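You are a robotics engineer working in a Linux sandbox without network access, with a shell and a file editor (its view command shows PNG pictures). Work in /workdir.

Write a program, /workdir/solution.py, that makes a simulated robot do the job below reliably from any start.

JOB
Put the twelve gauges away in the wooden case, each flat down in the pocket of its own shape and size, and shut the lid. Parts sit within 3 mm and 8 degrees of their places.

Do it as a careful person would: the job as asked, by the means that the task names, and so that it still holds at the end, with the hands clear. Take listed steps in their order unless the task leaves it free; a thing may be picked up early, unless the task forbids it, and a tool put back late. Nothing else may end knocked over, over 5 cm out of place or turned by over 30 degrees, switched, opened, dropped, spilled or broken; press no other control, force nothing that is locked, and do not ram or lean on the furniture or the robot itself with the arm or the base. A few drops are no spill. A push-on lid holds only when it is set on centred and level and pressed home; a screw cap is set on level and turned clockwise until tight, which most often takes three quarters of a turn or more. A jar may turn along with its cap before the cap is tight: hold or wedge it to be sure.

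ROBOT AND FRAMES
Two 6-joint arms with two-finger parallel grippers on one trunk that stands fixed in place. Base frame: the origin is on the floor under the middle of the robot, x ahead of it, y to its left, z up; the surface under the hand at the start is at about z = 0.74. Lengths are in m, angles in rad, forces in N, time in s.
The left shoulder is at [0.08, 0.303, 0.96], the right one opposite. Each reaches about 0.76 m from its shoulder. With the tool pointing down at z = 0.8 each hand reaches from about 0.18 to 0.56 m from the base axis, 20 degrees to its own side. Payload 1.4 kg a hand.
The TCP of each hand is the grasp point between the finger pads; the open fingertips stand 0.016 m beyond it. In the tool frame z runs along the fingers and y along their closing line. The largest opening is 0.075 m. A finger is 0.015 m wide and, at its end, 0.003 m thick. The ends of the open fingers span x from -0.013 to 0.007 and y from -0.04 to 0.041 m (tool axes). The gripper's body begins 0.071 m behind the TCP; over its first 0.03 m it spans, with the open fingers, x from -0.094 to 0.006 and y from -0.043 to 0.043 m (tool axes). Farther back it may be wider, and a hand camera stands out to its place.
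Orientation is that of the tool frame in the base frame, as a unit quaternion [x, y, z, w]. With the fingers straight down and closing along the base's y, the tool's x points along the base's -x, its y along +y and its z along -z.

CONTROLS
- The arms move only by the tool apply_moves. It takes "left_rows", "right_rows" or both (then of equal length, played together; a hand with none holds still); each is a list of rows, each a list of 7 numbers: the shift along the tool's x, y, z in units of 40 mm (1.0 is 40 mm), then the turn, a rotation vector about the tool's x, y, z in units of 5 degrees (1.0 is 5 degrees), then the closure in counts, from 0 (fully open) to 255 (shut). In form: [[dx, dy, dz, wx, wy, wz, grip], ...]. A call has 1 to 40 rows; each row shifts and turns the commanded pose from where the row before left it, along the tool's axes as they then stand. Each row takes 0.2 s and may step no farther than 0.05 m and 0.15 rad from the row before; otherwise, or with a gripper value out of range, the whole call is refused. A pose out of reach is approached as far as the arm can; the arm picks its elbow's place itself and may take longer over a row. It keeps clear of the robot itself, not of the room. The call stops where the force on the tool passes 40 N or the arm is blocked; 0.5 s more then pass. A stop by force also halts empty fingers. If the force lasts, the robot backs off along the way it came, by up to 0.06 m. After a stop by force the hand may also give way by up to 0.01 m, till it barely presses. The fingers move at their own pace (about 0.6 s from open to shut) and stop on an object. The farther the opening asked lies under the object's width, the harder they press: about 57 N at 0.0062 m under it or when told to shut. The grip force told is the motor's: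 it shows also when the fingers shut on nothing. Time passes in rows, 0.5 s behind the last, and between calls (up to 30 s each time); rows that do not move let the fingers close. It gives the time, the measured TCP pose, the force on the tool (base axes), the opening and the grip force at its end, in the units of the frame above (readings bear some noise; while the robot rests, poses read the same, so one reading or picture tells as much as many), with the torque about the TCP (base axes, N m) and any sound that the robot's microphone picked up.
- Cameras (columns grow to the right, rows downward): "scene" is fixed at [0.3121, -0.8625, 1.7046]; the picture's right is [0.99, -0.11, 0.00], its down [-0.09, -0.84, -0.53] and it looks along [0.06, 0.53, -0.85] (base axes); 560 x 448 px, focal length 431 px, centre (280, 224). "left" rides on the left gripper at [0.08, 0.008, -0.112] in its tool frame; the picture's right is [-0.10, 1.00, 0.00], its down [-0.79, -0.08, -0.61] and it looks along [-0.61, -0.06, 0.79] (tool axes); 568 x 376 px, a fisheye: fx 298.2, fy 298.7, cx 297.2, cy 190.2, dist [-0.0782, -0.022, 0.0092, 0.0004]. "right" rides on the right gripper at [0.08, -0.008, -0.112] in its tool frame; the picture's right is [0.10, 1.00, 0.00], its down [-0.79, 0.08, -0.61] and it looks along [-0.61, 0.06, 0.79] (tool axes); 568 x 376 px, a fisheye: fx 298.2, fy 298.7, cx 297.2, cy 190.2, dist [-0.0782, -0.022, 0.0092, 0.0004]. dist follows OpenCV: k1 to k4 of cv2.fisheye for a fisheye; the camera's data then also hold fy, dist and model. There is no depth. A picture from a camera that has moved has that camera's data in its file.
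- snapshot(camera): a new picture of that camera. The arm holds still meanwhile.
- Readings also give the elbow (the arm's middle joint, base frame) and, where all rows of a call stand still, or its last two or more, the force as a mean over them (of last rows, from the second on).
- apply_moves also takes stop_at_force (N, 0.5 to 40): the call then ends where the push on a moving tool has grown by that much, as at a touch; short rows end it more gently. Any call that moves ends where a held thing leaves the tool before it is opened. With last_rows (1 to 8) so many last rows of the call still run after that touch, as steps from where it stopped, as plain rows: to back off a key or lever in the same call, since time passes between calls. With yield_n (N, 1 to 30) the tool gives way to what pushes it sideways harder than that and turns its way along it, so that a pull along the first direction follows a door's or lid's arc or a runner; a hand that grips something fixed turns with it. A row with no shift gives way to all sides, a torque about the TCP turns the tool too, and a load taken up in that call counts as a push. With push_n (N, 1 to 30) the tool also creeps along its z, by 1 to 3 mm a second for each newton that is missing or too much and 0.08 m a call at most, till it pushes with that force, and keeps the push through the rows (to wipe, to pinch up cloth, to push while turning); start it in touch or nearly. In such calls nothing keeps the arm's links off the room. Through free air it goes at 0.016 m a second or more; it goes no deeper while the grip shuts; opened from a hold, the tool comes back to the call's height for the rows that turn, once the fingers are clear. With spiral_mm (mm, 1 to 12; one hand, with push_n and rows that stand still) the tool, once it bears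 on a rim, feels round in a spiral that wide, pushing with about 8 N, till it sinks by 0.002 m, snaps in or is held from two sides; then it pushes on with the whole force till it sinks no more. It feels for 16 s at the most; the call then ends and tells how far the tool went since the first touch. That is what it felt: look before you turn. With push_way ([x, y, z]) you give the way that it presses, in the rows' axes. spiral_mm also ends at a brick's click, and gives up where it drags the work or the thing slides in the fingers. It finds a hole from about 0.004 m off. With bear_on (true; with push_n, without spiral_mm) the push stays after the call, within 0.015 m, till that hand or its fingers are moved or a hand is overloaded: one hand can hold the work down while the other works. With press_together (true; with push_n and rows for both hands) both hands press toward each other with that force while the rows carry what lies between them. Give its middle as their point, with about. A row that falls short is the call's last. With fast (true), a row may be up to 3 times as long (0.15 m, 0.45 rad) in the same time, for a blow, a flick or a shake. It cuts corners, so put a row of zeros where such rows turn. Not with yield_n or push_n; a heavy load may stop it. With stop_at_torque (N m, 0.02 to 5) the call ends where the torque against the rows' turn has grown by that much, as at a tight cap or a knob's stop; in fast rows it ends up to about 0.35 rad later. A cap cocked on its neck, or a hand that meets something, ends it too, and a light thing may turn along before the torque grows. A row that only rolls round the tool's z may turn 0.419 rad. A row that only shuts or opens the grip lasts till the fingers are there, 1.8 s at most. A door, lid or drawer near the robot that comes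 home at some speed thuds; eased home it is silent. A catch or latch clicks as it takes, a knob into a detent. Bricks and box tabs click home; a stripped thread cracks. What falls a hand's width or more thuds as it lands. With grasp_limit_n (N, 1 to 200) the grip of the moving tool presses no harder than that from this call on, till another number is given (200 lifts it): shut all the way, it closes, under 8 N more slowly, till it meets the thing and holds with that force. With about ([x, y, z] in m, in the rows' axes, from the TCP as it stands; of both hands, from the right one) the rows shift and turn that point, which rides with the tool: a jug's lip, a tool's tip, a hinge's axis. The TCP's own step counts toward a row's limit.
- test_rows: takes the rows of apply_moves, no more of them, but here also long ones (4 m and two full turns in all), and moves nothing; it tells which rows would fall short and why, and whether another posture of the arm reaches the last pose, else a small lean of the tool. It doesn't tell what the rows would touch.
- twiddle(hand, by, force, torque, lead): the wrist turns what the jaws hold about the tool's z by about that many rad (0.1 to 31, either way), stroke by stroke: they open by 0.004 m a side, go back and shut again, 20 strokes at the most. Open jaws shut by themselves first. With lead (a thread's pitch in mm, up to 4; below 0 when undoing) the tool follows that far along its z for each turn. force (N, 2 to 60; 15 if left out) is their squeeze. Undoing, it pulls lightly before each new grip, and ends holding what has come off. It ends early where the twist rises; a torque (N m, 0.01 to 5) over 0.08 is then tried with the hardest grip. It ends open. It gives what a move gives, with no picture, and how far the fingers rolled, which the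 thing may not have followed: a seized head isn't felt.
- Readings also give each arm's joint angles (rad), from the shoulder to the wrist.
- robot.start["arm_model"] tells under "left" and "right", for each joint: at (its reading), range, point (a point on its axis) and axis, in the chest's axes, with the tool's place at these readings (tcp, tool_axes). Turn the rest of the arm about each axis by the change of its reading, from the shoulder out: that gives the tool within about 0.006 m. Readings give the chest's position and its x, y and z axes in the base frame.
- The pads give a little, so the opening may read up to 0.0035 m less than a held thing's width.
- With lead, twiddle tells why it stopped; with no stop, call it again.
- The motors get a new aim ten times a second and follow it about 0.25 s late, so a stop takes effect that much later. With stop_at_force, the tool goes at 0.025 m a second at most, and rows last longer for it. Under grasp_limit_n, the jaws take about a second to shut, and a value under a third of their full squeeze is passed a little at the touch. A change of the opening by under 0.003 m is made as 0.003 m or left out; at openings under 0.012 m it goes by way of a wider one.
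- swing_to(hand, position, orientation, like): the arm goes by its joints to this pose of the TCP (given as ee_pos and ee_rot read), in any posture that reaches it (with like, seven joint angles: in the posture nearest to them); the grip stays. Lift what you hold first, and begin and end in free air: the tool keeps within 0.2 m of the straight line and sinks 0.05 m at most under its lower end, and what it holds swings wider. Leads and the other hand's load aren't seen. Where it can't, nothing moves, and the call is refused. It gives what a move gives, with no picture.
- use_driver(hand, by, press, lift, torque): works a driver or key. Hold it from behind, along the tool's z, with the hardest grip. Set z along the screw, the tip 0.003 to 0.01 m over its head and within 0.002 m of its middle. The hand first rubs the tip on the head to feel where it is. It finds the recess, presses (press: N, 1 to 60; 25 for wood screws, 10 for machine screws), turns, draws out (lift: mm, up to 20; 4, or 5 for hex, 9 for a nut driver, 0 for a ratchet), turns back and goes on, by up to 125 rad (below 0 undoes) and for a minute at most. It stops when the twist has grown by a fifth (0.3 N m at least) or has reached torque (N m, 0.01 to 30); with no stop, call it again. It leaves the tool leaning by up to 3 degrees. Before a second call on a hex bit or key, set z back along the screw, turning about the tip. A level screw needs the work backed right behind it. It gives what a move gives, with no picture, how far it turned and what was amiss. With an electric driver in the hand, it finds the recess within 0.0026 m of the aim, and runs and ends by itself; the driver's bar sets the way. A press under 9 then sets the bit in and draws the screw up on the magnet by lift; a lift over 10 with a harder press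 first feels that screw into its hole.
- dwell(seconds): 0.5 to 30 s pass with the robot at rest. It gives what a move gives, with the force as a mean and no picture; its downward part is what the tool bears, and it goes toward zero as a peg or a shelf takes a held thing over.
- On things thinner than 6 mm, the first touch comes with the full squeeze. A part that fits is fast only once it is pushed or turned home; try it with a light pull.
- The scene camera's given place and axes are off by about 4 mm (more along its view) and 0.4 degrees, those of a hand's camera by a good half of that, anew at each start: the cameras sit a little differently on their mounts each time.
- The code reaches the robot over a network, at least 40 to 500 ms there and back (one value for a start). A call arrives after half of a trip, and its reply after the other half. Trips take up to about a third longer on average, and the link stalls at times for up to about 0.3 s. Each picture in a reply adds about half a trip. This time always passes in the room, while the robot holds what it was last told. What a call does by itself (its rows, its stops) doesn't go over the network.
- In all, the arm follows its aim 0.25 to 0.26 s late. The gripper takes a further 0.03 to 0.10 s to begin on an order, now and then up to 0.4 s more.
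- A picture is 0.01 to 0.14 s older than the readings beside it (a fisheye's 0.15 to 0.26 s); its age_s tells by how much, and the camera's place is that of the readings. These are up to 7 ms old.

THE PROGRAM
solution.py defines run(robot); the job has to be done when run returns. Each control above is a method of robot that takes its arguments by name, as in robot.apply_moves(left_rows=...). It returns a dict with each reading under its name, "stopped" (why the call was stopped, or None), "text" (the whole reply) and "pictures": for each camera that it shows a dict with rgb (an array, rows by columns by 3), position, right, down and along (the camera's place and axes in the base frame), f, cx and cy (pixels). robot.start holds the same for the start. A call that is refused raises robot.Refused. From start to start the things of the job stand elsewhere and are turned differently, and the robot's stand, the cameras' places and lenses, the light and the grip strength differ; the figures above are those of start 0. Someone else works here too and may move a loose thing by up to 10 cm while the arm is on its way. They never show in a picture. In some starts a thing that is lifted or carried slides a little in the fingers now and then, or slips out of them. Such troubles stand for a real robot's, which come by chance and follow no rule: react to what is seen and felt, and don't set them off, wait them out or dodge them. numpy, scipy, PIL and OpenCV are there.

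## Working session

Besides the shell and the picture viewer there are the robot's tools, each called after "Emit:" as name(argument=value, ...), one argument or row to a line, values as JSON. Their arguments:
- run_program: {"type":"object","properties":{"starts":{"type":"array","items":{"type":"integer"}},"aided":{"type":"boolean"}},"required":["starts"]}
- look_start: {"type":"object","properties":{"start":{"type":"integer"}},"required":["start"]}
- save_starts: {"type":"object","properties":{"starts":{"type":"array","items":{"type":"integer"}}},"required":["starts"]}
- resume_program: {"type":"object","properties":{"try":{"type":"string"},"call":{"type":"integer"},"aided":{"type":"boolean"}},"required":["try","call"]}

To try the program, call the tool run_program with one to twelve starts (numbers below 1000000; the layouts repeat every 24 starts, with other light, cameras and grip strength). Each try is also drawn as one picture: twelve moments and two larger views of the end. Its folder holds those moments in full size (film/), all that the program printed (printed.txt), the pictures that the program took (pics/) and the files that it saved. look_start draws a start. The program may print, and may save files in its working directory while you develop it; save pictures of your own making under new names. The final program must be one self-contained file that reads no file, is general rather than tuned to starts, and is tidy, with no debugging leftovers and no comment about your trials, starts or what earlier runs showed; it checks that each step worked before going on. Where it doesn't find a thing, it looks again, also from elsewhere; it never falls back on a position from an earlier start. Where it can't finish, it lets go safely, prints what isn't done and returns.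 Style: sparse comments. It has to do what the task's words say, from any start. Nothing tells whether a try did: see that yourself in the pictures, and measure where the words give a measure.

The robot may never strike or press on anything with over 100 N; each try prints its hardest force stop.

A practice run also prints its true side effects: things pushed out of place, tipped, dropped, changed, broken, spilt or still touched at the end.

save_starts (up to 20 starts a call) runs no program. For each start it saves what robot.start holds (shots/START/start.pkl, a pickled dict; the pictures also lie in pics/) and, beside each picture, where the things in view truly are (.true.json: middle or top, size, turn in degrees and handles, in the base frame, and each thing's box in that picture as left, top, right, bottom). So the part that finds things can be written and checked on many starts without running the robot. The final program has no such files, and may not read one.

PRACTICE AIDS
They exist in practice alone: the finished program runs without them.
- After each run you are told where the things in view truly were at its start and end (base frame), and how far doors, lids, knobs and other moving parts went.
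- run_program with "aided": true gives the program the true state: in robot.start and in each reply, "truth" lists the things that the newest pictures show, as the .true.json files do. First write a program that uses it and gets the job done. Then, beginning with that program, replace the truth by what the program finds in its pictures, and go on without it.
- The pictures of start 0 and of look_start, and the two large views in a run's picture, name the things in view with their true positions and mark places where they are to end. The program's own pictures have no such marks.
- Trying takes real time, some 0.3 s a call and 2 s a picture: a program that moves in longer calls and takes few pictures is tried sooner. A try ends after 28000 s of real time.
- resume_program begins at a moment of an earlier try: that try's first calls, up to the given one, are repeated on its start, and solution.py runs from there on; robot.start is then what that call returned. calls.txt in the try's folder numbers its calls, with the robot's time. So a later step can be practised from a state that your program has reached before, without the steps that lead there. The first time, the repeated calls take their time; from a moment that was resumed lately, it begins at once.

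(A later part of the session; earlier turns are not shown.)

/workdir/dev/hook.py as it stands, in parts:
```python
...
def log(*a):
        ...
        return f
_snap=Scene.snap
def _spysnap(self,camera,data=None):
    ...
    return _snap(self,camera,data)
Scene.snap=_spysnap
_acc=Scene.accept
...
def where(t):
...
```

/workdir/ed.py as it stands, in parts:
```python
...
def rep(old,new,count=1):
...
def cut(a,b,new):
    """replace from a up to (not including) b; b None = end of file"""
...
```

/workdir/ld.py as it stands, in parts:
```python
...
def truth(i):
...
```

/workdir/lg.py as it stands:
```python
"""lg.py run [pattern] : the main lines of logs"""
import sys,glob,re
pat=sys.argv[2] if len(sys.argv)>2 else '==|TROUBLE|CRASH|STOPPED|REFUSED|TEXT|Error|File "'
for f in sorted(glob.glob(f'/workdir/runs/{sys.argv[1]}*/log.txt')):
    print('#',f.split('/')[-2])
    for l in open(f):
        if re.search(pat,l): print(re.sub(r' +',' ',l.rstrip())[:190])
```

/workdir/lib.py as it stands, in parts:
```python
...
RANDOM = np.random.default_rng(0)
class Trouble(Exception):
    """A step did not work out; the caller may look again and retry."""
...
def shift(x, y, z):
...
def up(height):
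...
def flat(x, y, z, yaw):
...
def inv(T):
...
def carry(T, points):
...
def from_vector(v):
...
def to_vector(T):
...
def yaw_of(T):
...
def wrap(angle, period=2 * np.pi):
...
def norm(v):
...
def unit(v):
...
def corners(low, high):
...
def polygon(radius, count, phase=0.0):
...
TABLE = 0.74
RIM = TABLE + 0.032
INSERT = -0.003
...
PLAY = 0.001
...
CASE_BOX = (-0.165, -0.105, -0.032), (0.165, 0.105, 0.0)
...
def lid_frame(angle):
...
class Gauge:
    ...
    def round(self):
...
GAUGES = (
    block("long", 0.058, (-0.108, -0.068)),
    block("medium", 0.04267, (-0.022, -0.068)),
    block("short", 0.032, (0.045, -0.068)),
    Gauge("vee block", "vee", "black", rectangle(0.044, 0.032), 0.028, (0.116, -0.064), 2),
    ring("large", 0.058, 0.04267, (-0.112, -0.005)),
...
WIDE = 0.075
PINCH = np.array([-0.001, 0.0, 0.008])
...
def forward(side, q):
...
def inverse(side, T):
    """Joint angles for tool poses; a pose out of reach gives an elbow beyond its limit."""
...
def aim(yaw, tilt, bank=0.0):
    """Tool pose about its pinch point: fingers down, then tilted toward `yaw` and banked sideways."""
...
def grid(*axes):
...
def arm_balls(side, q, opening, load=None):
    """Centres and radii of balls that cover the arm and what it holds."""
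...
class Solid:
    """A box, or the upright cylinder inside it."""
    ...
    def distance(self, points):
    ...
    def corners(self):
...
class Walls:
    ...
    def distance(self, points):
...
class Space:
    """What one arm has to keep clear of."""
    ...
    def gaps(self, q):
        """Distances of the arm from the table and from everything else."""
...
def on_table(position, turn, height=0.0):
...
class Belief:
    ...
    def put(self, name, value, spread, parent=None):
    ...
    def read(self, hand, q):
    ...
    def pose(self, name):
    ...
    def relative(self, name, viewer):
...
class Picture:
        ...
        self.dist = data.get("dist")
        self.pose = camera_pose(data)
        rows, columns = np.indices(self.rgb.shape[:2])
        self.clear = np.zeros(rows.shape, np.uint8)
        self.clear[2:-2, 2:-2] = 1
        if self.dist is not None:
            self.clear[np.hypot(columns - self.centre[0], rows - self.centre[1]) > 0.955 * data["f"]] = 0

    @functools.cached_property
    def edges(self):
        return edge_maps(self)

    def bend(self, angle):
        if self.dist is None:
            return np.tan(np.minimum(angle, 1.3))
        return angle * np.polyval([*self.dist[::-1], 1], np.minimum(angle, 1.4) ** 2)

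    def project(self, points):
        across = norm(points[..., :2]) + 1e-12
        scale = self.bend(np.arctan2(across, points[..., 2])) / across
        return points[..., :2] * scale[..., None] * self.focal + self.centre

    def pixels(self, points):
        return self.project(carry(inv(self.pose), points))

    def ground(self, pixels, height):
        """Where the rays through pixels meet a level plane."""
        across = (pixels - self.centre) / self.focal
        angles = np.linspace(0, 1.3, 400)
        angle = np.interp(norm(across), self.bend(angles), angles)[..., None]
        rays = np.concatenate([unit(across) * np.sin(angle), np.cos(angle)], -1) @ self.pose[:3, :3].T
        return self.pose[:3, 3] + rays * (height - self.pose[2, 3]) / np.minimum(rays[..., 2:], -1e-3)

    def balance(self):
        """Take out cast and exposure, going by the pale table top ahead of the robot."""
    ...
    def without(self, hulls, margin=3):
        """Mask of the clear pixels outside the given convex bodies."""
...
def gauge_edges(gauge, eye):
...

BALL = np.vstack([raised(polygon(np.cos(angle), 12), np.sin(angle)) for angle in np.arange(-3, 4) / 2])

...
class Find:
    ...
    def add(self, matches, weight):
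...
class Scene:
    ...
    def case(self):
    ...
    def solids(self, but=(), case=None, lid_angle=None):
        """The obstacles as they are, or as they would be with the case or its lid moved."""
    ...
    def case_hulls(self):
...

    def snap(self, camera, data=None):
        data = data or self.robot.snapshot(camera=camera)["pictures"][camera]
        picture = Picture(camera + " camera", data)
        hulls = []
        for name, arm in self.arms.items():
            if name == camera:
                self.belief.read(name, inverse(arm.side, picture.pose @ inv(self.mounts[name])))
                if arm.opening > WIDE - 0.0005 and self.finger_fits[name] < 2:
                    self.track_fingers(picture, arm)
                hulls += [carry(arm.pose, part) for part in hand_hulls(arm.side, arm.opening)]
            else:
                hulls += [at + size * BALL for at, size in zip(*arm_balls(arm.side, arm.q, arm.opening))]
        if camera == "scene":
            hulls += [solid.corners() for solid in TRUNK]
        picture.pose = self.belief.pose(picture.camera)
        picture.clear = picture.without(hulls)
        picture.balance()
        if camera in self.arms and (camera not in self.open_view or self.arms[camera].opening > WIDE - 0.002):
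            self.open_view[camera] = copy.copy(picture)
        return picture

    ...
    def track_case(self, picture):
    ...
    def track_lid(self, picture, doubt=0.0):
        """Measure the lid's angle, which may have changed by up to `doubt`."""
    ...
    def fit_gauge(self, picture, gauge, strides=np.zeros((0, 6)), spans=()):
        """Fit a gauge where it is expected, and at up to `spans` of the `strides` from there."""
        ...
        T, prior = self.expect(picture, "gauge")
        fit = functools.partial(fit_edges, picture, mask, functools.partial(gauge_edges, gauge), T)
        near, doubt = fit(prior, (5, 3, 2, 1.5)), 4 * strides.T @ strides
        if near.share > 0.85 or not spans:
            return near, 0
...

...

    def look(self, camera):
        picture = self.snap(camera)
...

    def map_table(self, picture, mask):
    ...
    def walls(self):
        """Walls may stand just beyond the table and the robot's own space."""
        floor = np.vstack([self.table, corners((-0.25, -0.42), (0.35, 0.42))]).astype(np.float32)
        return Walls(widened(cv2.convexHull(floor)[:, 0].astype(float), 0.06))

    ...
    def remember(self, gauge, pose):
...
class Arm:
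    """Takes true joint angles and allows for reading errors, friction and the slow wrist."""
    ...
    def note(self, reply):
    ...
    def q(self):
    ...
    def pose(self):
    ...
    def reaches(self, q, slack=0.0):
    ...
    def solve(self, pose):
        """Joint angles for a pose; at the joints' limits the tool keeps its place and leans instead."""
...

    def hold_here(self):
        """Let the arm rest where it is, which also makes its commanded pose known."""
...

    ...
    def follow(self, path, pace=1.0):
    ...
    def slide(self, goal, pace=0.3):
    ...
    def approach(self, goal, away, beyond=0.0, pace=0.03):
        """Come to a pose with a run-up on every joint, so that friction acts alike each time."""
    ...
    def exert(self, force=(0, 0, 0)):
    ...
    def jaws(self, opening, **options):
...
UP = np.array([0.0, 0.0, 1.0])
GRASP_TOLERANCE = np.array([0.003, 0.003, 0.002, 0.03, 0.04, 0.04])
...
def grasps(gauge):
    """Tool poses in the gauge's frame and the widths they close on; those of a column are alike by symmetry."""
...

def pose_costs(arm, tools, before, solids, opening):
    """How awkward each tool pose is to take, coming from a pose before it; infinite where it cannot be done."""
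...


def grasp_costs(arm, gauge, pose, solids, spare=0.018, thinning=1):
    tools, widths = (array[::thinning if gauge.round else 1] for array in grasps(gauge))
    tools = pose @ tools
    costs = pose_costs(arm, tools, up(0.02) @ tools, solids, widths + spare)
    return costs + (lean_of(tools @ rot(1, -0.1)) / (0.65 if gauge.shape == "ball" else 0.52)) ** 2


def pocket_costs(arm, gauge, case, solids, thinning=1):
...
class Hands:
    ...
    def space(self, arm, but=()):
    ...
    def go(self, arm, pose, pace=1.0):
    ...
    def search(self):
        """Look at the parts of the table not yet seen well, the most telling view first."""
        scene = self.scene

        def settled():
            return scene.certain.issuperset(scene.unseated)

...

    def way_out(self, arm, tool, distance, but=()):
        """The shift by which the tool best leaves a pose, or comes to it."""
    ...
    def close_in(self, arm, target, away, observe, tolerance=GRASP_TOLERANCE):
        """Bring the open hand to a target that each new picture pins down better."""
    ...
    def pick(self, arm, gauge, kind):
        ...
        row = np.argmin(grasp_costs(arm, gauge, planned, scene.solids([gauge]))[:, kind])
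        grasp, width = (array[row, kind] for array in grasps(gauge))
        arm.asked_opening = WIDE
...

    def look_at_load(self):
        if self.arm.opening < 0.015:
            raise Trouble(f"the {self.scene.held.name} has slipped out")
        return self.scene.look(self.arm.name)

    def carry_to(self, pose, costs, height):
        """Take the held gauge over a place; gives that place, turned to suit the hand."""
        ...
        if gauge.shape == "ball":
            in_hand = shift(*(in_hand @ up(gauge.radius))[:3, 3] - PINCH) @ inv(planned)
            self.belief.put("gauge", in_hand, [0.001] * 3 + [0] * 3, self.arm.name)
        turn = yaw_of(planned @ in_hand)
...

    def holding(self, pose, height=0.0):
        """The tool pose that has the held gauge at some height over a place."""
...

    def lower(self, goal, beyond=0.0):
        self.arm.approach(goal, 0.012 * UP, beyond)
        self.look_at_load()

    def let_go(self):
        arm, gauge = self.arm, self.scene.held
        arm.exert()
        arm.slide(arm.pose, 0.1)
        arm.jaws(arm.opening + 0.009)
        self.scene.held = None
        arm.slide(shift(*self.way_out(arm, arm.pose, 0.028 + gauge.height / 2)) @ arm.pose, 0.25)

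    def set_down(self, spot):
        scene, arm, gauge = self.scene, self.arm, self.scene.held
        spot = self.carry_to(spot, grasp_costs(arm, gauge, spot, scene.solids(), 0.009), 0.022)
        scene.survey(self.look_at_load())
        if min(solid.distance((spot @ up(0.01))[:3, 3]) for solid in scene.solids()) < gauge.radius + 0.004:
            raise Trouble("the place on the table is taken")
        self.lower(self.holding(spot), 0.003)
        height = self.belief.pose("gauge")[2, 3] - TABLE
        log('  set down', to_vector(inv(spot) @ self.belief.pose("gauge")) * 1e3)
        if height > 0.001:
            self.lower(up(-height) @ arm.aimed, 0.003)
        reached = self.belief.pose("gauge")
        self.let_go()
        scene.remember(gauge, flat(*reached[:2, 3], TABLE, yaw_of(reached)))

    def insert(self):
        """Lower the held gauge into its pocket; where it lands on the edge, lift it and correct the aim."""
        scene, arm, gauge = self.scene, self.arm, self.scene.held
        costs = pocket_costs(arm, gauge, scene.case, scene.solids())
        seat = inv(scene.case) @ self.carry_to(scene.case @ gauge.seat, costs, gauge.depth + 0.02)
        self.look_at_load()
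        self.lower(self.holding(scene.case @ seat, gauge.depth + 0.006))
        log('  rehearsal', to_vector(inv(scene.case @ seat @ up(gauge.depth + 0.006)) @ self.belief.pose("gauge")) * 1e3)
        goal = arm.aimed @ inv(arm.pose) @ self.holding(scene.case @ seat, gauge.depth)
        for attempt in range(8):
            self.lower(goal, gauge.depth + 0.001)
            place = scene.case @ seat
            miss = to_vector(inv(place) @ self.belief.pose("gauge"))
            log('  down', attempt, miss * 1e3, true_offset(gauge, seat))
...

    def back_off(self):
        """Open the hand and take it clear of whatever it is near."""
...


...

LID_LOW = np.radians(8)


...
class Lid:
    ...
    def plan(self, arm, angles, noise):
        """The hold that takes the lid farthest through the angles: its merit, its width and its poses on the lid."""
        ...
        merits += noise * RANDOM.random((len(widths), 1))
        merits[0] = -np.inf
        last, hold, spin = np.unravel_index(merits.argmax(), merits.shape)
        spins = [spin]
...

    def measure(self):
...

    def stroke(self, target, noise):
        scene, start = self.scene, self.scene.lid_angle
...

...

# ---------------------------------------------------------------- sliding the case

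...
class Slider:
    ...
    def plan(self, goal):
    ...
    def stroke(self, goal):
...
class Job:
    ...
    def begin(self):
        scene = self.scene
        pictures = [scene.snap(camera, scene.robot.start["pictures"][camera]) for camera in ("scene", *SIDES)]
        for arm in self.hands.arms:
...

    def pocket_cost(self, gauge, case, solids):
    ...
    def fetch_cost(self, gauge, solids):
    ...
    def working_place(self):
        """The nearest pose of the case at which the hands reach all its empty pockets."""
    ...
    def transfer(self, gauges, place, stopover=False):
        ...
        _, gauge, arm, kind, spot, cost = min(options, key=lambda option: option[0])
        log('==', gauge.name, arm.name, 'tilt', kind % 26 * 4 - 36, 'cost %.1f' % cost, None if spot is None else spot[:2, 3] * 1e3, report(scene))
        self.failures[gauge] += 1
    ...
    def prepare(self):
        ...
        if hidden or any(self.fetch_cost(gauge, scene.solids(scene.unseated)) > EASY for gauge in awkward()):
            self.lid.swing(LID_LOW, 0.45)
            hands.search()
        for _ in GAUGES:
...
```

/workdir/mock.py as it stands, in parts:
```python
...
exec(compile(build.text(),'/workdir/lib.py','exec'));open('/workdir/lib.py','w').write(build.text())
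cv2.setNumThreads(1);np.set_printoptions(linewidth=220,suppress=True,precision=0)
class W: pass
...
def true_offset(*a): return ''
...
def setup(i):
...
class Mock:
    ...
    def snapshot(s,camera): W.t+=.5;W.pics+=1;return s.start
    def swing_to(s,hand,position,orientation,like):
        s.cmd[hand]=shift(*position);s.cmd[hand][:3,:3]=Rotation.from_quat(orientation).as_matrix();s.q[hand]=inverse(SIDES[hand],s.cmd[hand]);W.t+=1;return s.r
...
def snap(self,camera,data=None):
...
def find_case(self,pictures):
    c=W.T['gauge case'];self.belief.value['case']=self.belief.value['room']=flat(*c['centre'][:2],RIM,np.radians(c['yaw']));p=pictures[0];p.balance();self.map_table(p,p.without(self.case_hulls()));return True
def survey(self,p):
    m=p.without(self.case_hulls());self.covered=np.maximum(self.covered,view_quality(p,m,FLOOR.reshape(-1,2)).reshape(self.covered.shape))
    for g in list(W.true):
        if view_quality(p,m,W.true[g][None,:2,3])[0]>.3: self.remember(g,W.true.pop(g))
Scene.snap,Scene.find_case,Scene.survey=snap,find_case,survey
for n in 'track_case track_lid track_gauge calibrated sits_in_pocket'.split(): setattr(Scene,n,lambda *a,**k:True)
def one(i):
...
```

```bash
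cd /workdir
python3 - <<'E'
from ed import *
rep('''    def hold_here(self):''','''    def settle(self):
        for _ in range(8):
            before = forward(self.side, self.reading)
            self.note(self.robot.dwell(seconds=0.5))
            log('    settle', norm((forward(self.side, self.reading) - before)[:3, 3]).round(4) * 1e3)
            if norm((forward(self.side, self.reading) - before)[:3, 3]) < 0.0005:
                return

    def hold_here(self):''')
rep('''    def snap(self, camera, data=None):
        data = data or self.robot.snapshot(camera=camera)["pictures"][camera]
''','''    def snap(self, camera):
        if camera in self.arms:
            self.arms[camera].settle()
        return self.develop(camera, self.robot.snapshot(camera=camera)["pictures"][camera])

    def develop(self, camera, data):
''')
rep('scene.snap(camera, scene.robot.start','scene.develop(camera, scene.robot.start')
s=open('dev/hook.py').read().replace("_snap=Scene.snap","_snap=Scene.develop").replace("Scene.snap=_spysnap","Scene.develop=_spysnap");open('dev/hook.py','w').write(s)
s=open('dv.py').read().replace("S.snap(","S.develop(");open('dv.py','w').write(s)
s=open('mock.py').read().replace("Scene.snap,","Scene.develop,").replace("    def swing_to","    def dwell(s,seconds): W.t+=.8;return s.r\n    def swing_to");open('mock.py','w').write(s)
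rep("        fit = functools.partial(fit_edges, picture, mask, functools.partial(gauge_edges, gauge), T)\n",
"""        sunk = RIM + INSERT + 0.001 - pose[2, 3] if RIM - 0.018 < pose[2, 3] < RIM + INSERT - 0.003 else -1
        fit = functools.partial(fit_edges, picture, mask, functools.partial(edges_above, gauge, sunk), T)
""")
rep('''BALL = np.vstack([raised''','''def edges_above(gauge, height, eye):
    edges = gauge_edges(gauge, eye)
    return edges[edges[:, 2] > height]


BALL = np.vstack([raised''')
rep('''    def look(self, camera):''','''    def sits_in_pocket(self, picture, gauge):
        self.belief.put("gauge", gauge.seat, on_table(0.001, 0.02 * (not gauge.round), 0.0004), "case")
        fit = self.fit_gauge(picture, gauge)[0]
        log('  SITS', gauge.name, '%.2f %d' % (fit.share, fit.visible), fit.deviation * 1e3, true_offset(gauge, gauge.seat))
        return True

    def look(self, camera):''')
cut('''    def lower(self, goal''','''    def back_off(self):''','''    def lower(self, goal, beyond=0.0):
        self.arm.approach(goal, 0.012 * UP, beyond)

    def let_go(self):
        arm, gauge = self.arm, self.scene.held
        arm.exert()
        arm.slide(arm.pose, 0.1)
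        arm.jaws(arm.opening + 0.009)
        self.scene.held = None
        arm.slide(shift(*self.way_out(arm, arm.pose, 0.028 + gauge.height / 2, [gauge])) @ arm.pose, 0.25)

    def set_down(self, spot):
        scene, arm, gauge = self.scene, self.arm, self.scene.held
        spot = self.carry_to(spot, grasp_costs(arm, gauge, spot, scene.solids(), 0.009), 0.022)
        scene.survey(self.look_at_load())
        if min(solid.distance((spot @ up(0.01))[:3, 3]) for solid in scene.solids()) < gauge.radius + 0.004:
            raise Trouble("the place on the table is taken")
        self.lower(self.holding(spot), 0.004)
        self.look_at_load()
        log('  set down', to_vector(inv(spot) @ self.belief.pose("gauge")) * 1e3, (arm.pose - arm.aimed)[2, 3] * 1e3)
        if self.belief.pose("gauge")[2, 3] > TABLE + 0.001:
            arm.slide(up(-0.006) @ arm.aimed, 0.05)
        reached = self.belief.pose("gauge")
        scene.remember(gauge, flat(*reached[:2, 3], TABLE, yaw_of(reached)))
        self.let_go()

    def insert(self):
        scene, arm, gauge = self.scene, self.arm, self.scene.held
        costs = pocket_costs(arm, gauge, scene.case, scene.solids())
        seat = inv(scene.case) @ self.carry_to(scene.case @ gauge.seat, costs, gauge.depth + 0.02)
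        self.look_at_load()
        for _ in range(2):
            self.lower(self.holding(scene.case @ seat, gauge.depth + 0.006))
            self.look_at_load()
            log('  rehearsal', to_vector(inv(scene.case @ seat @ up(gauge.depth + 0.006)) @ self.belief.pose("gauge")) * 1e3)
            if self.seek_pocket(seat):
                scene.seated.add(gauge)
                self.let_go()
                scene.sits_in_pocket(scene.look(arm.name), gauge)
                return
        raise Trouble(f"the {gauge.name} does not go into its pocket")

    def seek_pocket(self, seat):
        """Lower the held gauge till it sinks in. Each landing on the edge tells how far off it has been judged."""
        scene, arm, gauge = self.scene, self.arm, self.scene.held
        sight = unit(self.belief.relative(arm.camera, "gauge")[0][:3, 3])
        errors = 0.002 * RANDOM.standard_t(3, (500, 1)) * sight + 0.0005 * RANDOM.standard_t(3, (500, 3))
        odds = np.ones(len(errors))
        goal = arm.aimed @ inv(arm.pose) @ self.holding(scene.case @ seat, gauge.depth)
        for attempt in range(5):
            self.lower(goal, gauge.depth + 0.001)
            self.check_grip()
            scene.track_case(scene.snap(arm.name))
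            place = scene.case @ seat
            miss = to_vector(inv(place) @ self.belief.pose("gauge"))
            log('  down', attempt, miss * 1e3, true_offset(gauge, seat))
            if miss[2] < gauge.depth + (0.003 if gauge.shape == "ball" else -0.005) and norm(miss[:2]) < 0.004:
                return True
            landed = miss[:3] - errors
            odds *= np.where(norm(landed[:, :2]) < PLAY, 0.15, 1) / (1 + ((landed[:, 2] - gauge.depth) / 0.003) ** 2)
            miss[:2] -= errors[np.argmax((norm(errors[:, None, :2] - errors[:, :2]) < PLAY) @ odds), :2]
            miss[2] = max(miss[2] - gauge.depth - 0.002, 0)
            correction = from_vector(-miss * [0.7, 0.7, 0.7, 0.3, 0.3, 0.7])
            goal = place @ correction @ inv(place) @ up(gauge.depth + 0.001) @ arm.aimed
        return False

''')
rep('''    def look_at_load(self):
        if self.arm.opening < 0.015:
            raise Trouble(f"the {self.scene.held.name} has slipped out")
''','''    def check_grip(self):
        if self.arm.opening < 0.015:
            raise Trouble(f"the {self.scene.held.name} has slipped out")

    def look_at_load(self):
        self.check_grip()
''')
rep('''            self.belief.put("gauge", in_hand, [0.001] * 3 + [0] * 3, self.arm.name)''','''            self.belief.put("gauge", in_hand, [0.0015] * 3 + [0] * 3, self.arm.name)''')
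# lid
rep("LID_LOW = np.radians(8)\n","LID_STAYS = np.radians(45)  # any lower, and it falls shut by itself\n")
rep("        merits[0] = -np.inf\n","        merits[0] = merits[(angles > 0) & (angles < LID_STAYS)] = -np.inf\n")
rep("            self.lid.swing(LID_LOW, 0.45)\n","            self.lid.swing(0.0, 0.1)\n")
cut('''    def stroke(self, target, noise):''','''# ---------------------------------------------------------------- sliding''','''    def stroke(self, arm, width, angles, holds):
        scene, end = self.scene, angles[-1]
        log('== lid', arm.name, np.degrees(angles[[0, -1]]), width, carry(holds[0], PINCH[None])[0] * 1e3)

        def first():
            return self.belief.pose("lid") @ holds[0]

        arm.asked_opening = WIDE * (width > 0)
        self.hands.go(arm, first() @ up(-0.04))
        scene.track_lid(scene.look(arm.name), 0.15)
        if abs(scene.lid_angle - angles[0]) > 0.08:
            return
        self.hands.close_in(arm, first, -first()[:3, 2], scene.track_lid, GRASP_TOLERANCE * (1 + angles[0]))
        if width:
            arm.jaws(0, grasp_limit_n=20)
            if abs(arm.opening - width) > 0.006:
                raise Trouble("the grip has missed the lid")
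        else:
            holds = up(-0.01) @ holds
        path = arm.solve(scene.case @ lid_frame(np.linspace(scene.lid_angle, end, len(holds))) @ holds)
        if end == 0 and len(path) > 4:
            arm.follow(path[1:-2], 0.25)
            path = path[-3:]
        arm.follow(path[1:], 0.25 if end else 0.06)
        for _ in range(2):
            arm.settle()
            reached, wanted = (carry(T, PINCH[None])[0] for T in (inv(scene.case @ lid_frame(end)) @ arm.pose, holds[-1]))
            short = np.angle(complex(*reached[1:]) / complex(*wanted[1:]))
            log('  short', np.degrees(short), arm.opening)
            further = np.clip(short, -0.12, 0.12) - 0.025 * (end == 0)
            if abs(further) > 0.02:
                turn = scene.case @ lid_frame(further) @ inv(scene.case @ lid_frame(0))
                arm.follow([arm.solve(turn @ arm.aimed)], 0.06)
        arm.hold_here()
        arm.jaws(WIDE * (width > 0))
        self.belief.value["lid"] = lid_frame(end)
        arm.slide(arm.pose @ up(-0.04), 0.2)
        if not self.measure():
            raise Trouble("the lid is not to be seen")

    def swing(self, target, tolerance):
        """Take the lid as near to an angle as the hands can; tells whether it got there."""
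        for attempt in range(5):
            start = self.scene.lid_angle
            if abs(start - target) < tolerance:
                return True
            angles = np.linspace(start, target, int(abs(target - start) / 0.09) + 2)
            merit, arm, width, holds = max((self.plan(arm, angles, attempt) for arm in self.hands.arms), key=lambda p: p[0])
            if merit == -np.inf:
                break
            self.stroke(arm, width, angles[:len(holds)], holds)
        return False


''')
rep('''        scene = self.scene
        for _ in range(40):
''','''        scene = self.scene
        for _ in range(40 * (scene.lid_angle > 1.4)):
''')
E
timeout 570 python3 mock.py 7 22 3 0 2 12
```

```text
 7 seated 12 lid 0 off 0 t 690 pics 98 cpu 21 moves 14 lid 1 slide 0 troubles 0 
22 seated 11 lid 0 off 0 t 766 pics 106 cpu 34 moves 14 lid 3 slide 0 troubles 0 
 3 seated 12 lid 0 off 0 t 941 pics 125 cpu 92 moves 22 lid 3 slide 0 troubles 6 
 0 seated 8 lid 112 off 0 t 572 pics 82 cpu 85 moves 19 lid 4 slide 0 troubles 9 CRASH
 2 seated 11 lid 112 off 126 t 954 pics 128 cpu 98 moves 19 lid 3 slide 2 troubles 9 CRASH
12 seated 6 lid 0 off 0 t 771 pics 104 cpu 65 moves 7 lid 7 slide 0 troubles 0 
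```

```bash
cd /workdir && sed -i 's/self.lying=self.lying//' mock.py; python3 lg.py mock_ 'TROUBLE|prepare|== lid|slide|\] cpu' | cut -c1-130 | sed 's/ cpu [0-9]*//; s/gauge //; s/master //'
```

```text
# mock_00
 2.0 == prepare [0. 0. 0.]
 2.0 == lid right [112. 45.81818182] 0.04 [ -90. -197. 20.]
 35.6 == lid right [45.81818182 0. ] 0.05 [ 6.01853108e-33 -2.23500000e+02 1.40000000e+01]
 71.8 == large ring right tilt -8 cost 6.0 [ 360. -180.]
 109.3 == lid right [ 0. 56.] 0.05 [ 6.01853108e-33 -2.23500000e+02 1.40000000e+01]
 136.9 == lid right [ 56. 112.] 0.04 [-150. -197. 20.]
 304.8 TROUBLE no free way for the arm @stow>transfer>pick>look_from>go>travel>find_path
 305.8 TROUBLE no free way for the arm @stow>transfer>pick>look_from>go>travel>find_path
 306.8 == short block right tilt 28 cost 8.5 [ 360. -160.]
 382.2 TROUBLE no free way for the arm @stow>transfer>pick>look_from>go>travel>find_path
 436.9 TROUBLE no free way for the arm @stow>transfer>pick>look_from>go>travel>find_path
 437.9 TROUBLE no free way for the arm @stow>transfer>pick>look_from>go>travel>find_path
 483.0 == angle right tilt 4 cost 6.6 [ 440. -180.]
 483.0 TROUBLE no free way for the arm @stow>transfer>pick>look_from>go>travel>find_path
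 484.0 == angle right tilt 4 cost 7.1 [ 400. -100.]
 484.0 TROUBLE no free way for the arm @stow>transfer>pick>look_from>go>travel>find_path
 571.0 TROUBLE no free way for the arm @stow>transfer>pick>look_from>go>travel>find_path
 log('TROUBLE', where(trouble))
# mock_01
# mock_02
 19.9 == prepare [ 92.51145546 -55.15098013 500. ]
 19.9 == lid right [112. 0.] 0.0 [ 140. -195. 58.]
 61.7 == long block right tilt -8 cost 6.6 [260. 40.]
 100.2 == large ring right tilt -4 cost 6.5 [240. 120.]
 135.9 == angle right tilt 0 cost 6.8 [ 260. -320.]
 175.8 == small sphere left tilt -36 cost 7.2 [ 240. -100.]
 216.9 == lid left [ 0. 86.54545455] 0.05 [ 0. -223.5 14. ]
 254.5 == lid right [ 86.54545455 112. ] 0.04 [ 153. -150. 20.]
 285.1 == slide right [-22. -68. -2.] [-9.94521895 1.04528463 0. ] 12 expect [ 86.78197649 -35.16375019 406.85206554] goal [ 92.51
 313.3 == slide left [-108. -68. -2.] [-7.35043669 6.78019767 0. ] 3 expect [ -0.20394093 -19.05444915 97.51023045] goal [ -2.6475
 557.8 TROUBLE no free way for the arm @stow>transfer>insert>carry_to>go>travel>find_path
 559.6 TROUBLE no free way for the arm @recover>set_down>carry_to>go>travel>find_path
 561.4 TROUBLE no free way for the arm @recover>set_down>carry_to>go>travel>find_path
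 684.8 TROUBLE no free way for the arm @stow>transfer>pick>look_from>go>travel>find_path
 685.8 TROUBLE no free way for the arm @stow>transfer>pick>look_from>go>travel>find_path
 948.8 TROUBLE no free way for the arm @stow>transfer>insert>carry_to>go>travel>find_path
 950.6 TROUBLE no free way for the arm @recover>set_down>carry_to>go>travel>find_path
 952.4 TROUBLE no free way for the arm @recover>set_down>carry_to>go>travel>find_path
 log('TROUBLE', where(trouble))
# mock_03
 60.6 == prepare [0. 0. 0.] -medium sphere
 60.6 == lid right [112. 0.] 0.05 [ 0. -229. 16.5]
 111.9 == angle right tilt 24 cost 9.3 [ 600. -300.]
 146.8 == medium sphere left tilt -36 cost 4.3 [320. 300.]
 186.7 == lid right [ 0. 112.] 0.05 [ 0. -229. 16.5]
 516.9 == long block left tilt 20 cost 9.2 [260. 240.]
 699.7 TROUBLE no free way for the arm @stow>transfer>pick>look_from>go>travel>find_path
 700.7 TROUBLE no free way for the arm @stow>transfer>pick>look_from>go>travel>find_path
 795.5 TROUBLE no free way for the arm @stow>transfer>pick>look_from>go>travel>find_path
 796.5 TROUBLE no free way for the arm @stow>transfer>pick>look_from>go>travel>find_path
 797.5 TROUBLE no free way for the arm @stow>transfer>pick>look_from>go>travel>find_path
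 798.5 TROUBLE no free way for the arm @stow>transfer>pick>look_from>go>travel>find_path
 799.5 == small sphere left tilt -36 cost 14.9 [220. 160.]
 893.5 == lid right [112. 0.] 0.05 [ 0. -229. 16.5]
# mock_04
# mock_05
# mock_06
# mock_07
 2.0 == prepare [0. 0. 0.]
 280.2 == short block left tilt -8 cost 6.2 [300. 60.]
 366.0 == hexagon left tilt -8 cost 6.1 [280. 60.]
 640.0 == lid right [112. 0.] 0.05 [ 0. -224. 14.]
# mock_08
# mock_09
# mock_10
# mock_11
# mock_12
 30.0 == prepare [0. 0. 0.] -vee block -medium ring gauge
 30.0 == lid right [112. 0.] 0.05 [-6.01853108e-33 -2.23500000e+02 1.40000000e+01]
 80.7 == lid right [ 0. 112.] 0.05 [ 0. -223.5 14. ]
 175.6 == hexagon left tilt 28 cost 9.4 [ 360. -220.] -medium ring gauge
 484.7 == prepare [0. 0. 0.] -medium ring gauge
 484.7 == lid right [112. 0.] 0.05 [-6.01853108e-33 -2.23500000e+02 1.40000000e+01]
 535.6 == lid right [ 0. 112.] 0.05 [ 0. -223.5 14. ]
 624.2 == prepare [0. 0. 0.] -medium ring gauge
 624.2 == lid right [112. 0.] 0.05 [-6.01853108e-33 -2.23500000e+02 1.40000000e+01]
 674.3 == lid right [ 0. 112.] 0.05 [ 0. -223.5 14. ]
 720.8 == lid right [112. 0.] 0.05 [-6.01853108e-33 -2.23500000e+02 1.40000000e+01]
# mock_13
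# mock_14
# mock_15
# mock_16
# mock_17
# mock_18
# mock_19
# mock_20
# mock_21
# mock_22
 15.2 == prepare [0. 0. 0.]
 15.2 == lid right [112. 0.] 0.05 [ 0. -229. 16.]
 63.4 == medium block right tilt 20 cost 7.6 [240. -80.]
 99.9 == lid right [ 0. 112.] 0.05 [ 0. -229. 16.]
 231.9 == angle right tilt -8 cost 6.5 [ 400. -360.]
 450.6 == hexagon left tilt -8 cost 5.9 [240. 0.]
 713.4 == prepare [0. 0. 0.]
 713.4 == prepare [0. 0. 0.]
 713.4 == lid right [112. 0.] 0.05 [ 0. -229. 16.]
# mock_23
```

```bash
cd /workdir && sed -i 's/precision=0)/formatter={"float":lambda x:"%.0f"%x})/' mock.py && rm -rf runs/mock_* && cat > t28.py <<'E'
from mock import *
ab=lambda g:''.join(w[0] for w in g.name.split())
for i in range(24):
    J=setup(i);J.begin();S=J.scene;miss=[ab(g) for g in S.seated]
    for g in list(W.true): S.remember(g,W.true.pop(g))
    o=[]
    for g in S.unseated:
        a=J.fetch_cost(g,S.solids(GAUGES)[3:]);b=J.fetch_cost(g,S.solids(GAUGES,lid_angle=0));c=J.fetch_cost(g,S.solids(GAUGES))
        if min(b,c)>4: o.append('%s%s %.0f/%.0f/%.0f'%(ab(g),S.lying[g][:2,3]*100,a,b,c))
    pc=[J.pocket_cost(g,S.case,S.solids(GAUGES)) for g in GAUGES];t=time.time();w=J.working_place()
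    if o or miss or max(pc)>4: print(i,miss or '',*o,'pockets',np.sort(pc)[-3:],'move',(w-S.case)[:2,3]*100,'%.0f'%np.degrees(wrap(yaw_of(w)-yaw_of(S.case))),'%.0fs'%(time.time()-t))
E
python3 t28.py; rm -rf runs/mock_*
```

```text
0  lms[71 -0] inf/inf/inf sms[74 -18] inf/inf/inf pockets [3 3 3] move [0 0] 0 0s
2  pockets [inf inf inf] move [-10 4] 29 3s
4  pockets [4 inf inf] move [-5 8] 43 2s
5  pockets [inf inf inf] move [-12 8] 57 9s
9  lrg[27 -54] inf/inf/inf ag[39 -42] 7/7/7 pockets [3 3 inf] move [-5 4] -43 1s
12  sgb[50 42] inf/inf/inf lms[64 25] inf/inf/inf mms[66 39] inf/inf/inf sms[42 42] inf/inf/inf pockets [3 3 inf] move [0 0] 0 0s
14  sgb[17 19] inf/inf/inf pockets [3 inf inf] move [-5 0] 0 2s
15  mms[74 17] inf/inf/inf pockets [3 3 inf] move [-5 0] -14 2s
17  pockets [3 inf inf] move [-8 0] -14 4s
19  srg[37 -69] inf/inf/inf mms[71 5] inf/inf/inf pockets [inf inf inf] move [-12 0] 14 3s
21  pockets [inf inf inf] move [-15 0] 43 3s
22  sgb[65 -2] 3/inf/inf pockets [3 3 3] move [0 0] 0 1s
23  mgb[74 -17] 4/6/inf pockets [3 3 3] move [0 0] 0 1s
```

```bash
cd /workdir && python3 - <<'E'
from ed import *
rep("""        floor = np.vstack([self.table, corners((-0.25, -0.42), (0.35, 0.42))]).astype(np.float32)
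""","""        around = [pose[:2, 3] + polygon(0.06, 6) for pose in self.lying.values()]
        floor = np.vstack([self.table, corners((-0.25, -0.42), (0.35, 0.42)), *around]).astype(np.float32)
""")
s=open('mock.py').read().replace("self.map_table(p,p.without(self.case_hulls()));return True","""self.map_table(p,p.without(self.case_hulls()))
    for p in pictures[1:]: p.balance();self.map_table(p,p.without(self.case_hulls()))
    self.table=cv2.convexHull(cv2.boxPoints(cv2.minAreaRect(self.table.astype(np.float32))))[:,0].astype(float);return True""");open('mock.py','w').write(s)
E
python3 t28.py | grep 'inf/\|^9\|^12'; cat > t29.py <<'E'
from mock import *
J=setup(0);J.begin();a=J.hands.arms[1];a.belief.value['right','offset']*=0
for g in GAUGES[-3:]:
  for bank in (0,15,25,35,45):
    best=None
    for r in np.arange(.66,.77,.005):
        y,t=np.radians(grid(np.arange(-60,61,5),np.arange(30,80,2)));T=shift(.06+r,-.3,TABLE+g.radius)@aim(y,t,np.radians(bank))
        c=pose_costs(a,T,up(.02)@T,[Solid(up(-1),CASE_BOX)],g.height+.018)
        if c.min()<7: best='%.3f y%.0f t%.0f'%(r,*np.degrees([y[c.argmin()],t[c.argmin()]]))
    print(g.name[:3],bank,best,end='; ')
  print()
E
python3 t29.py; rm -rf runs/mock_*
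```

```text
0  lms[71 -0] inf/inf/inf sms[74 -18] inf/inf/inf pockets [3 3 3] move [0 0] 0 0s
12  pockets [3 3 inf] move [0 0] -14 1s
14  sgb[17 19] inf/inf/inf pockets [3 inf inf] move [-5 0] 0 2s
15  mms[74 17] inf/inf/inf pockets [3 3 inf] move [-5 0] -14 2s
19  mms[71 5] inf/inf/inf pockets [inf inf inf] move [-12 0] 14 2s
22  sgb[65 -2] 3/inf/inf pockets [3 3 3] move [0 0] 0 0s
lar 0 0.705 y0 t54; lar 15 0.710 y-15 t54; lar 25 None; lar 35 None; lar 45 None; 
med 0 0.705 y0 t54; med 15 0.710 y-15 t54; med 25 None; med 35 None; med 45 None; 
sma 0 0.695 y0 t52; sma 15 None; sma 25 None; sma 35 None; sma 45 None; 
```

```bash
cd /workdir && cat > t29.py <<'E'
from mock import *
for i,n in ((0,9),(0,11),(15,10),(19,10),(14,2),(9,2),(22,2),(23,1)):
    J=setup(i);J.begin();g=GAUGES[n];P=W.true[g];S=J.scene;print(i,g.name,P[:2,3]*1e3,'%.0f'%np.degrees(yaw_of(P)),'r %.3f'%norm(abs(P[:2,3])-[.06,.3]),'case',S.case[:2,3]*1e3,'%.0f'%np.degrees(yaw_of(S.case)),[ld.truth(j).get(g.name,{}).get('centre') for j in (i+24,) if j<40])
    if n>8: continue
    for a in J.hands.arms:
        a.belief.value[a.name,'offset']*=0
        G,w=grasps(g);G=G.reshape(-1,4,4);w=w.ravel()
        for dx in (0,.007):
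            T=P@shift(*(unit(G[:,:3,0]*[1,1,0])*dx*(-1 if i in(9,14) else 1)).T)@G;q=inverse(a.side,T);ok=a.reaches(q)
            if not ok.any(): continue
            c=np.array([Space(a,S.solids(GAUGES,lid_angle=0),ww+.018).gaps(qq[None])[1][0] if o and Space(a,S.solids(GAUGES),ww+.018).gaps(qq[None])[0][0]>0 else -1 for qq,ww,o in zip(q,w,ok)]);k=c.argmax()
            print('   ',a.name,dx,'gap %.0f w %.3f tilt %d'%(c[k]*1e3,w[k],k%26*4-36),q[k]*100)
E
python3 t29.py; rm -rf runs/mock_*
```

```text
Traceback (most recent call last):
  File "/workdir/t29.py", line 3, in <module>
    J=setup(i);J.begin();g=GAUGES[n];P=W.true[g];S=J.scene;print(i,g.name,P[:2,3]*1e3,'%.0f'%np.degrees(yaw_of(P)),'r %.3f'%norm(abs(P[:2,3])-[.06,.3]),'case',S.case[:2,3]*1e3,'%.0f'%np.degrees(yaw_of(S.case)),[ld.truth(j).get(g.name,{}).get('centre') for j in (i+24,) if j<40])
                                       ~~~~~~^^^
KeyError: Gauge(name='large master sphere', shape='ball', finish='white', outline=array([[0, 0],
       [0, 0],
       [0, 0],
       [0, 0],
       [0, 0],
       [0, 0],
       [0, 0],
       [-0, 0],
       [-0, 0],
       [-0, 0],
       [-0, 0],
       [-0, 0],
       [-0, 0],
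       [-0, -0],
       [-0, -0],
       [-0, -0],
       [-0, -0],
       [-0, -0],
       [-0, -0],
       [0, -0],
       [0, -0],
       [0, -0],
       [0, -0],
       [0, -0]]), height=0.04267, pocket=(-0.112, 0.068), turns=24, bore=0.0, balance=0.0)
```

```bash
cd /workdir && sed -i 's/P=W.true\[g\];/P=(W.true|J.scene.lying)[g];/' t29.py && python3 t29.py 2>&1 | tail -30; rm -rf runs/mock_*
```

```text
0 large master sphere [708 -3] 0 r 0.713 case [394 -385] 161 [[0.708, -0.003, 0.761]]
0 small master sphere [738 -181] 0 r 0.688 case [394 -385] 161 [[0.738, -0.181, 0.754]]
15 medium master sphere [737 174] 0 r 0.689 case [540 -149] -76 [[0.737, 0.174, 0.757]]
19 medium master sphere [713 49] 0 r 0.700 case [638 -336] 96 []
14 short gauge block [173 191] -158 r 0.157 case [485 -110] -171 [[0.173, 0.191, 0.752]]
    left 0 gap 2 w 0.024 tilt -36 [-24 66 230 72 35 -52]
    left 0.007 gap 7 w 0.024 tilt -36 [-22 67 227 74 34 -51]
    right 0 gap -28 w 0.024 tilt 4 [130 124 72 114 6 91]
    right 0.007 gap -21 w 0.024 tilt 4 [129 127 64 118 5 90]
9 short gauge block [177 170] 96 r 0.175 case [490 -124] -104 [[0.177, 0.17, 0.752]]
    left 0 gap 12 w 0.032 tilt -36 [-43 72 215 83 30 -45]
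    left 0.007 gap 18 w 0.032 tilt -36 [-42 73 212 85 30 -43]
    right 0 gap -0 w 0.032 tilt -12 [118 130 66 129 -18 107]
    right 0.007 gap 7 w 0.032 tilt -12 [117 133 59 132 -18 106]
22 short gauge block [652 -19] 93 r 0.655 case [419 -117] -90 []
    left 0 gap -23 w 0.032 tilt 52 [-59 141 60 34 -49 -43]
    left 0.007 gap -29 w 0.032 tilt 52 [-60 136 71 29 -50 -44]
    right 0 gap -23 w 0.032 tilt 52 [52 122 101 7 36 30]
    right 0.007 gap -29 w 0.032 tilt 52 [53 119 107 3 37 31]
23 medium gauge block [737 -168] 10 r 0.690 case [455 -88] -89 []
    right 0 gap 2 w 0.024 tilt 52 [20 136 73 15 2 1]
    right 0.007 gap -4 w 0.024 tilt 48 [20 139 62 30 2 1]
```

```bash
cd /workdir && python3 - <<'E'
from ed import *
cut('''@functools.cache
def grasps''','''def pose_costs''','''@functools.cache
def grasps(gauge):
    """Tool poses in the gauge's frame, their widths and their risks; those of a column are alike by symmetry."""
    count, sphere = {1: 2, 2: 4}.get(gauge.turns, gauge.turns), gauge.shape == "ball"
    # tilt and bank in degrees, and by how many millimetres the grasp is shallower than usual
    styles = [(tilt, bank, 0) for tilt in range(-36, 57, 4) for bank in ((-25, 0, 25) if sphere else (0,))]
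    if sphere:
        styles += itertools.product(range(48, 61, 2), (-12, -6, 0, 6, 12), (3, 7))
    else:
        styles += [(tilt, 0, 4) for tilt in (-44, -40, -36, 44, 48, 52, 54, 56)]
    yaws, (tilt, bank, short) = np.radians(np.c_[:count] * 360 / count + 30 * (count == 6)), np.array(styles).T
    lifts = np.where(sphere, gauge.radius, 0.02 - 0.001 * short * np.cos(np.radians(tilt)))
    tools = shift(gauge.balance, 0, lifts) @ aim(yaws, np.radians(tilt), np.radians(bank)) @ up(-0.001 * short)
    widths = np.ptp(np.c_[-np.sin(yaws), np.cos(yaws)] @ gauge.outline.T, axis=1, keepdims=True).round(4)
    shape = (-1, 1) if sphere else (gauge.turns, -1)
    return tools.reshape(*shape, 4, 4), *(array.reshape(shape) for array in np.broadcast_arrays(widths, 0.25 * short))


''')
rep('''    tools, widths = (array[::thinning if gauge.round else 1] for array in grasps(gauge))
    tools = pose @ tools
    costs = pose_costs''','''    tools, widths, risks = (array[::thinning if gauge.bore else 1] for array in grasps(gauge))
    tools = pose @ tools
    costs = risks + pose_costs''')
rep("grasp, width = (array[row, kind]","grasp, width, _ = (array[row, kind]")
rep("in_hand = shift(*(in_hand @ up(gauge.radius))[:3, 3] - PINCH) @ inv(planned)","in_hand = shift(*((in_hand - inv(planned)) @ up(gauge.radius))[:3, 3]) @ inv(planned)")
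rep("'tilt', kind % 26 * 4 - 36,","'tilt', '%.0f' % np.degrees(np.arcsin(grasps(gauge)[0][0, kind, 2, 0]) * -(gauge.shape != 'ball')),")
E
cat > t29.py <<'E'
from mock import *
ab=lambda g:''.join(w[0] for w in g.name.split())
for i in (0,2,4,5,8,9,12,14,15,17,19,21,23):
    J=setup(i);J.begin();S=J.scene;o=[]
    for g in list(W.true): S.remember(g,W.true.pop(g))
    for g in GAUGES:
        s=S.solids(GAUGES);c=J.pocket_cost(g,S.case,s);f=J.fetch_cost(g,s[3:])
        if c>4: o.append('%s %.0f/%.0f'%(ab(g),c,J.pocket_cost(g,S.case,[s[0],s[3]])))
        if f>4: o.append('FETCH %s %.1f'%(ab(g),f))
    print(i,*o)
E
python3 t29.py 2>&1 | tail -30; rm -rf runs/mock_*
```

```text
0 FETCH lms 5.0
2 lgb inf/inf mgb inf/inf lrg inf/inf mrg inf/inf
4 lgb inf/inf vb 4/4 lrg inf/inf
5 mgb inf/inf sgb 4/4 vb inf/inf srg inf/inf hg inf/inf ag inf/inf
8
9
12 ag inf/inf
14 lgb inf/inf FETCH sgb inf lrg inf/inf
15 ag inf/inf
17 lgb inf/inf lrg inf/inf
19 lgb inf/inf mgb inf/inf sgb inf/inf vb inf/inf lrg inf/inf mrg inf/inf
21 lgb inf/inf mgb inf/inf sgb inf/inf lrg inf/inf mrg inf/inf srg inf/inf ag inf/inf lms inf/4
23 FETCH mgb 4.1
```

```bash
cd /workdir && python3 - <<'E'
from ed import *
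cut('''    # tilt and bank in degrees''','''    widths = np.ptp(np.c_''','''    # Tilt and bank in degrees; millimetres by which the grasp is shallower than usual, and off the middle.
    if sphere:
        styles = [grid(np.arange(-36, 57, 4), (-25, 0, 25), 0, 0), grid(np.arange(48, 61, 2), (-12, 0, 12), (3, 7), 0)]
    else:
        styles = [grid(np.arange(-36, 57, 4), 0, 0, 0), grid((44, 48, 52, 54, 56), 0, 4, 0),
                  grid((-40, -36, -30), 0, 2, 0 if gauge.bore else (7, 14))]
    yaws, (tilt, bank, short, off) = np.radians(np.c_[:count] * 360 / count + 30 * (count == 6)), np.hstack(styles)
    lifts = np.where(sphere, gauge.radius, 0.02 - short / 1000 * np.cos(np.radians(tilt)))
    tools = (flat(gauge.balance, 0, 0, yaws) @ shift(off / 1000, 0, lifts)
             @ aim(0, np.radians(tilt), np.radians(bank)) @ up(-short / 1000))
''')
rep("np.broadcast_arrays(widths, 0.25 * short))","np.broadcast_arrays(widths, short / 4 + off / 7))")
E
cat > t30.py <<'E'
import mock;from mock import *
fp=mock.find_path
def spy(space,limits,a,b):
    try: return fp(space,limits,a,b)
    except Trouble:
        for q in (a,b):
            C,R=arm_balls(space.side,q,space.opening,space.load);D=np.array([s.distance(C)-R for s in space.solids]);E=norm(C[:,None]-space.other_arm[0])-R[:,None]-space.other_arm[1]
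            print(space.side,q*100,np.ravel(space.gaps(q[None]))*1e3,'solid',divmod(int(D.argmin()),len(R)),'%.0f other %.0f'%(D.min()*1e3,E.min()*1e3),end=' | ')
        print();W.n+=2;raise
mock.find_path=spy
for i in sys.argv[1:]: print(one(int(i)))
E
(python3 t30.py 0 > o1 &  python3 t30.py 3 2 > o2; wait); cat o1 o2
```

```text
-1 [-11 88 127 124 15 -55] [73 32] solid (15, 30) 32 other 533 | -1 [-127 73 161 106 10 -35] [55 40] solid (4, 30) 40 other 601 | 
-1 [-11 88 127 124 15 -55] [73 32] solid (15, 30) 32 other 533 | -1 [-159 58 185 85 -16 87] [54 14] solid (1, 18) 14 other 584 | 
-1 [-9 72 156 114 -7 23] [73 38] solid (13, 19) 38 other 525 | -1 [-90 97 119 126 21 -61] [55 13] solid (1, 9) 13 other 611 | 
 0 seated 4 lid 112 off 0 t 382 pics 54 cpu 43 moves 9 lid 4 slide 0 troubles 9 CRASH
1 [-91 110 81 136 17 -92] [73 27] solid (11, 30) 27 other 178 | 1 [-3 119 87 122 54 -130] [51 16] solid (1, 18) 16 other 519 | 
1 [-91 110 81 136 17 -92] [73 27] solid (11, 30) 27 other 178 | 1 [-3 119 87 122 54 -130] [51 16] solid (1, 18) 16 other 519 | 
1 [-3 119 88 123 54 -129] [42 16] solid (1, 18) 16 other 519 | 1 [-103 119 77 117 -42 157] [49 17] solid (0, 41) 17 other 122 | 
 3 seated 11 lid 112 off 0 t 847 pics 116 cpu 84 moves 17 lid 2 slide 0 troubles 9 CRASH
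-1 [-29 86 137 119 -6 21] [42 55] solid (1, 13) 55 other 552 | -1 [53 119 69 130 -27 143] [49 17] solid (0, 41) 17 other 283 | 
-1 [-29 84 135 124 -6 21] [59 53] solid (1, 13) 53 other 550 | -1 [110 100 120 122 4 -15] [22 24] solid (0, 44) 58 other 138 | 
-1 [-29 81 133 130 -6 21] [75 50] solid (1, 13) 50 other 549 | -1 [109 100 120 122 4 -14] [22 24] solid (0, 44) 58 other 139 | 
 2 seated 4 lid 112 off 126 t 557 pics 73 cpu 61 moves 9 lid 3 slide 2 troubles 9 CRASH
```

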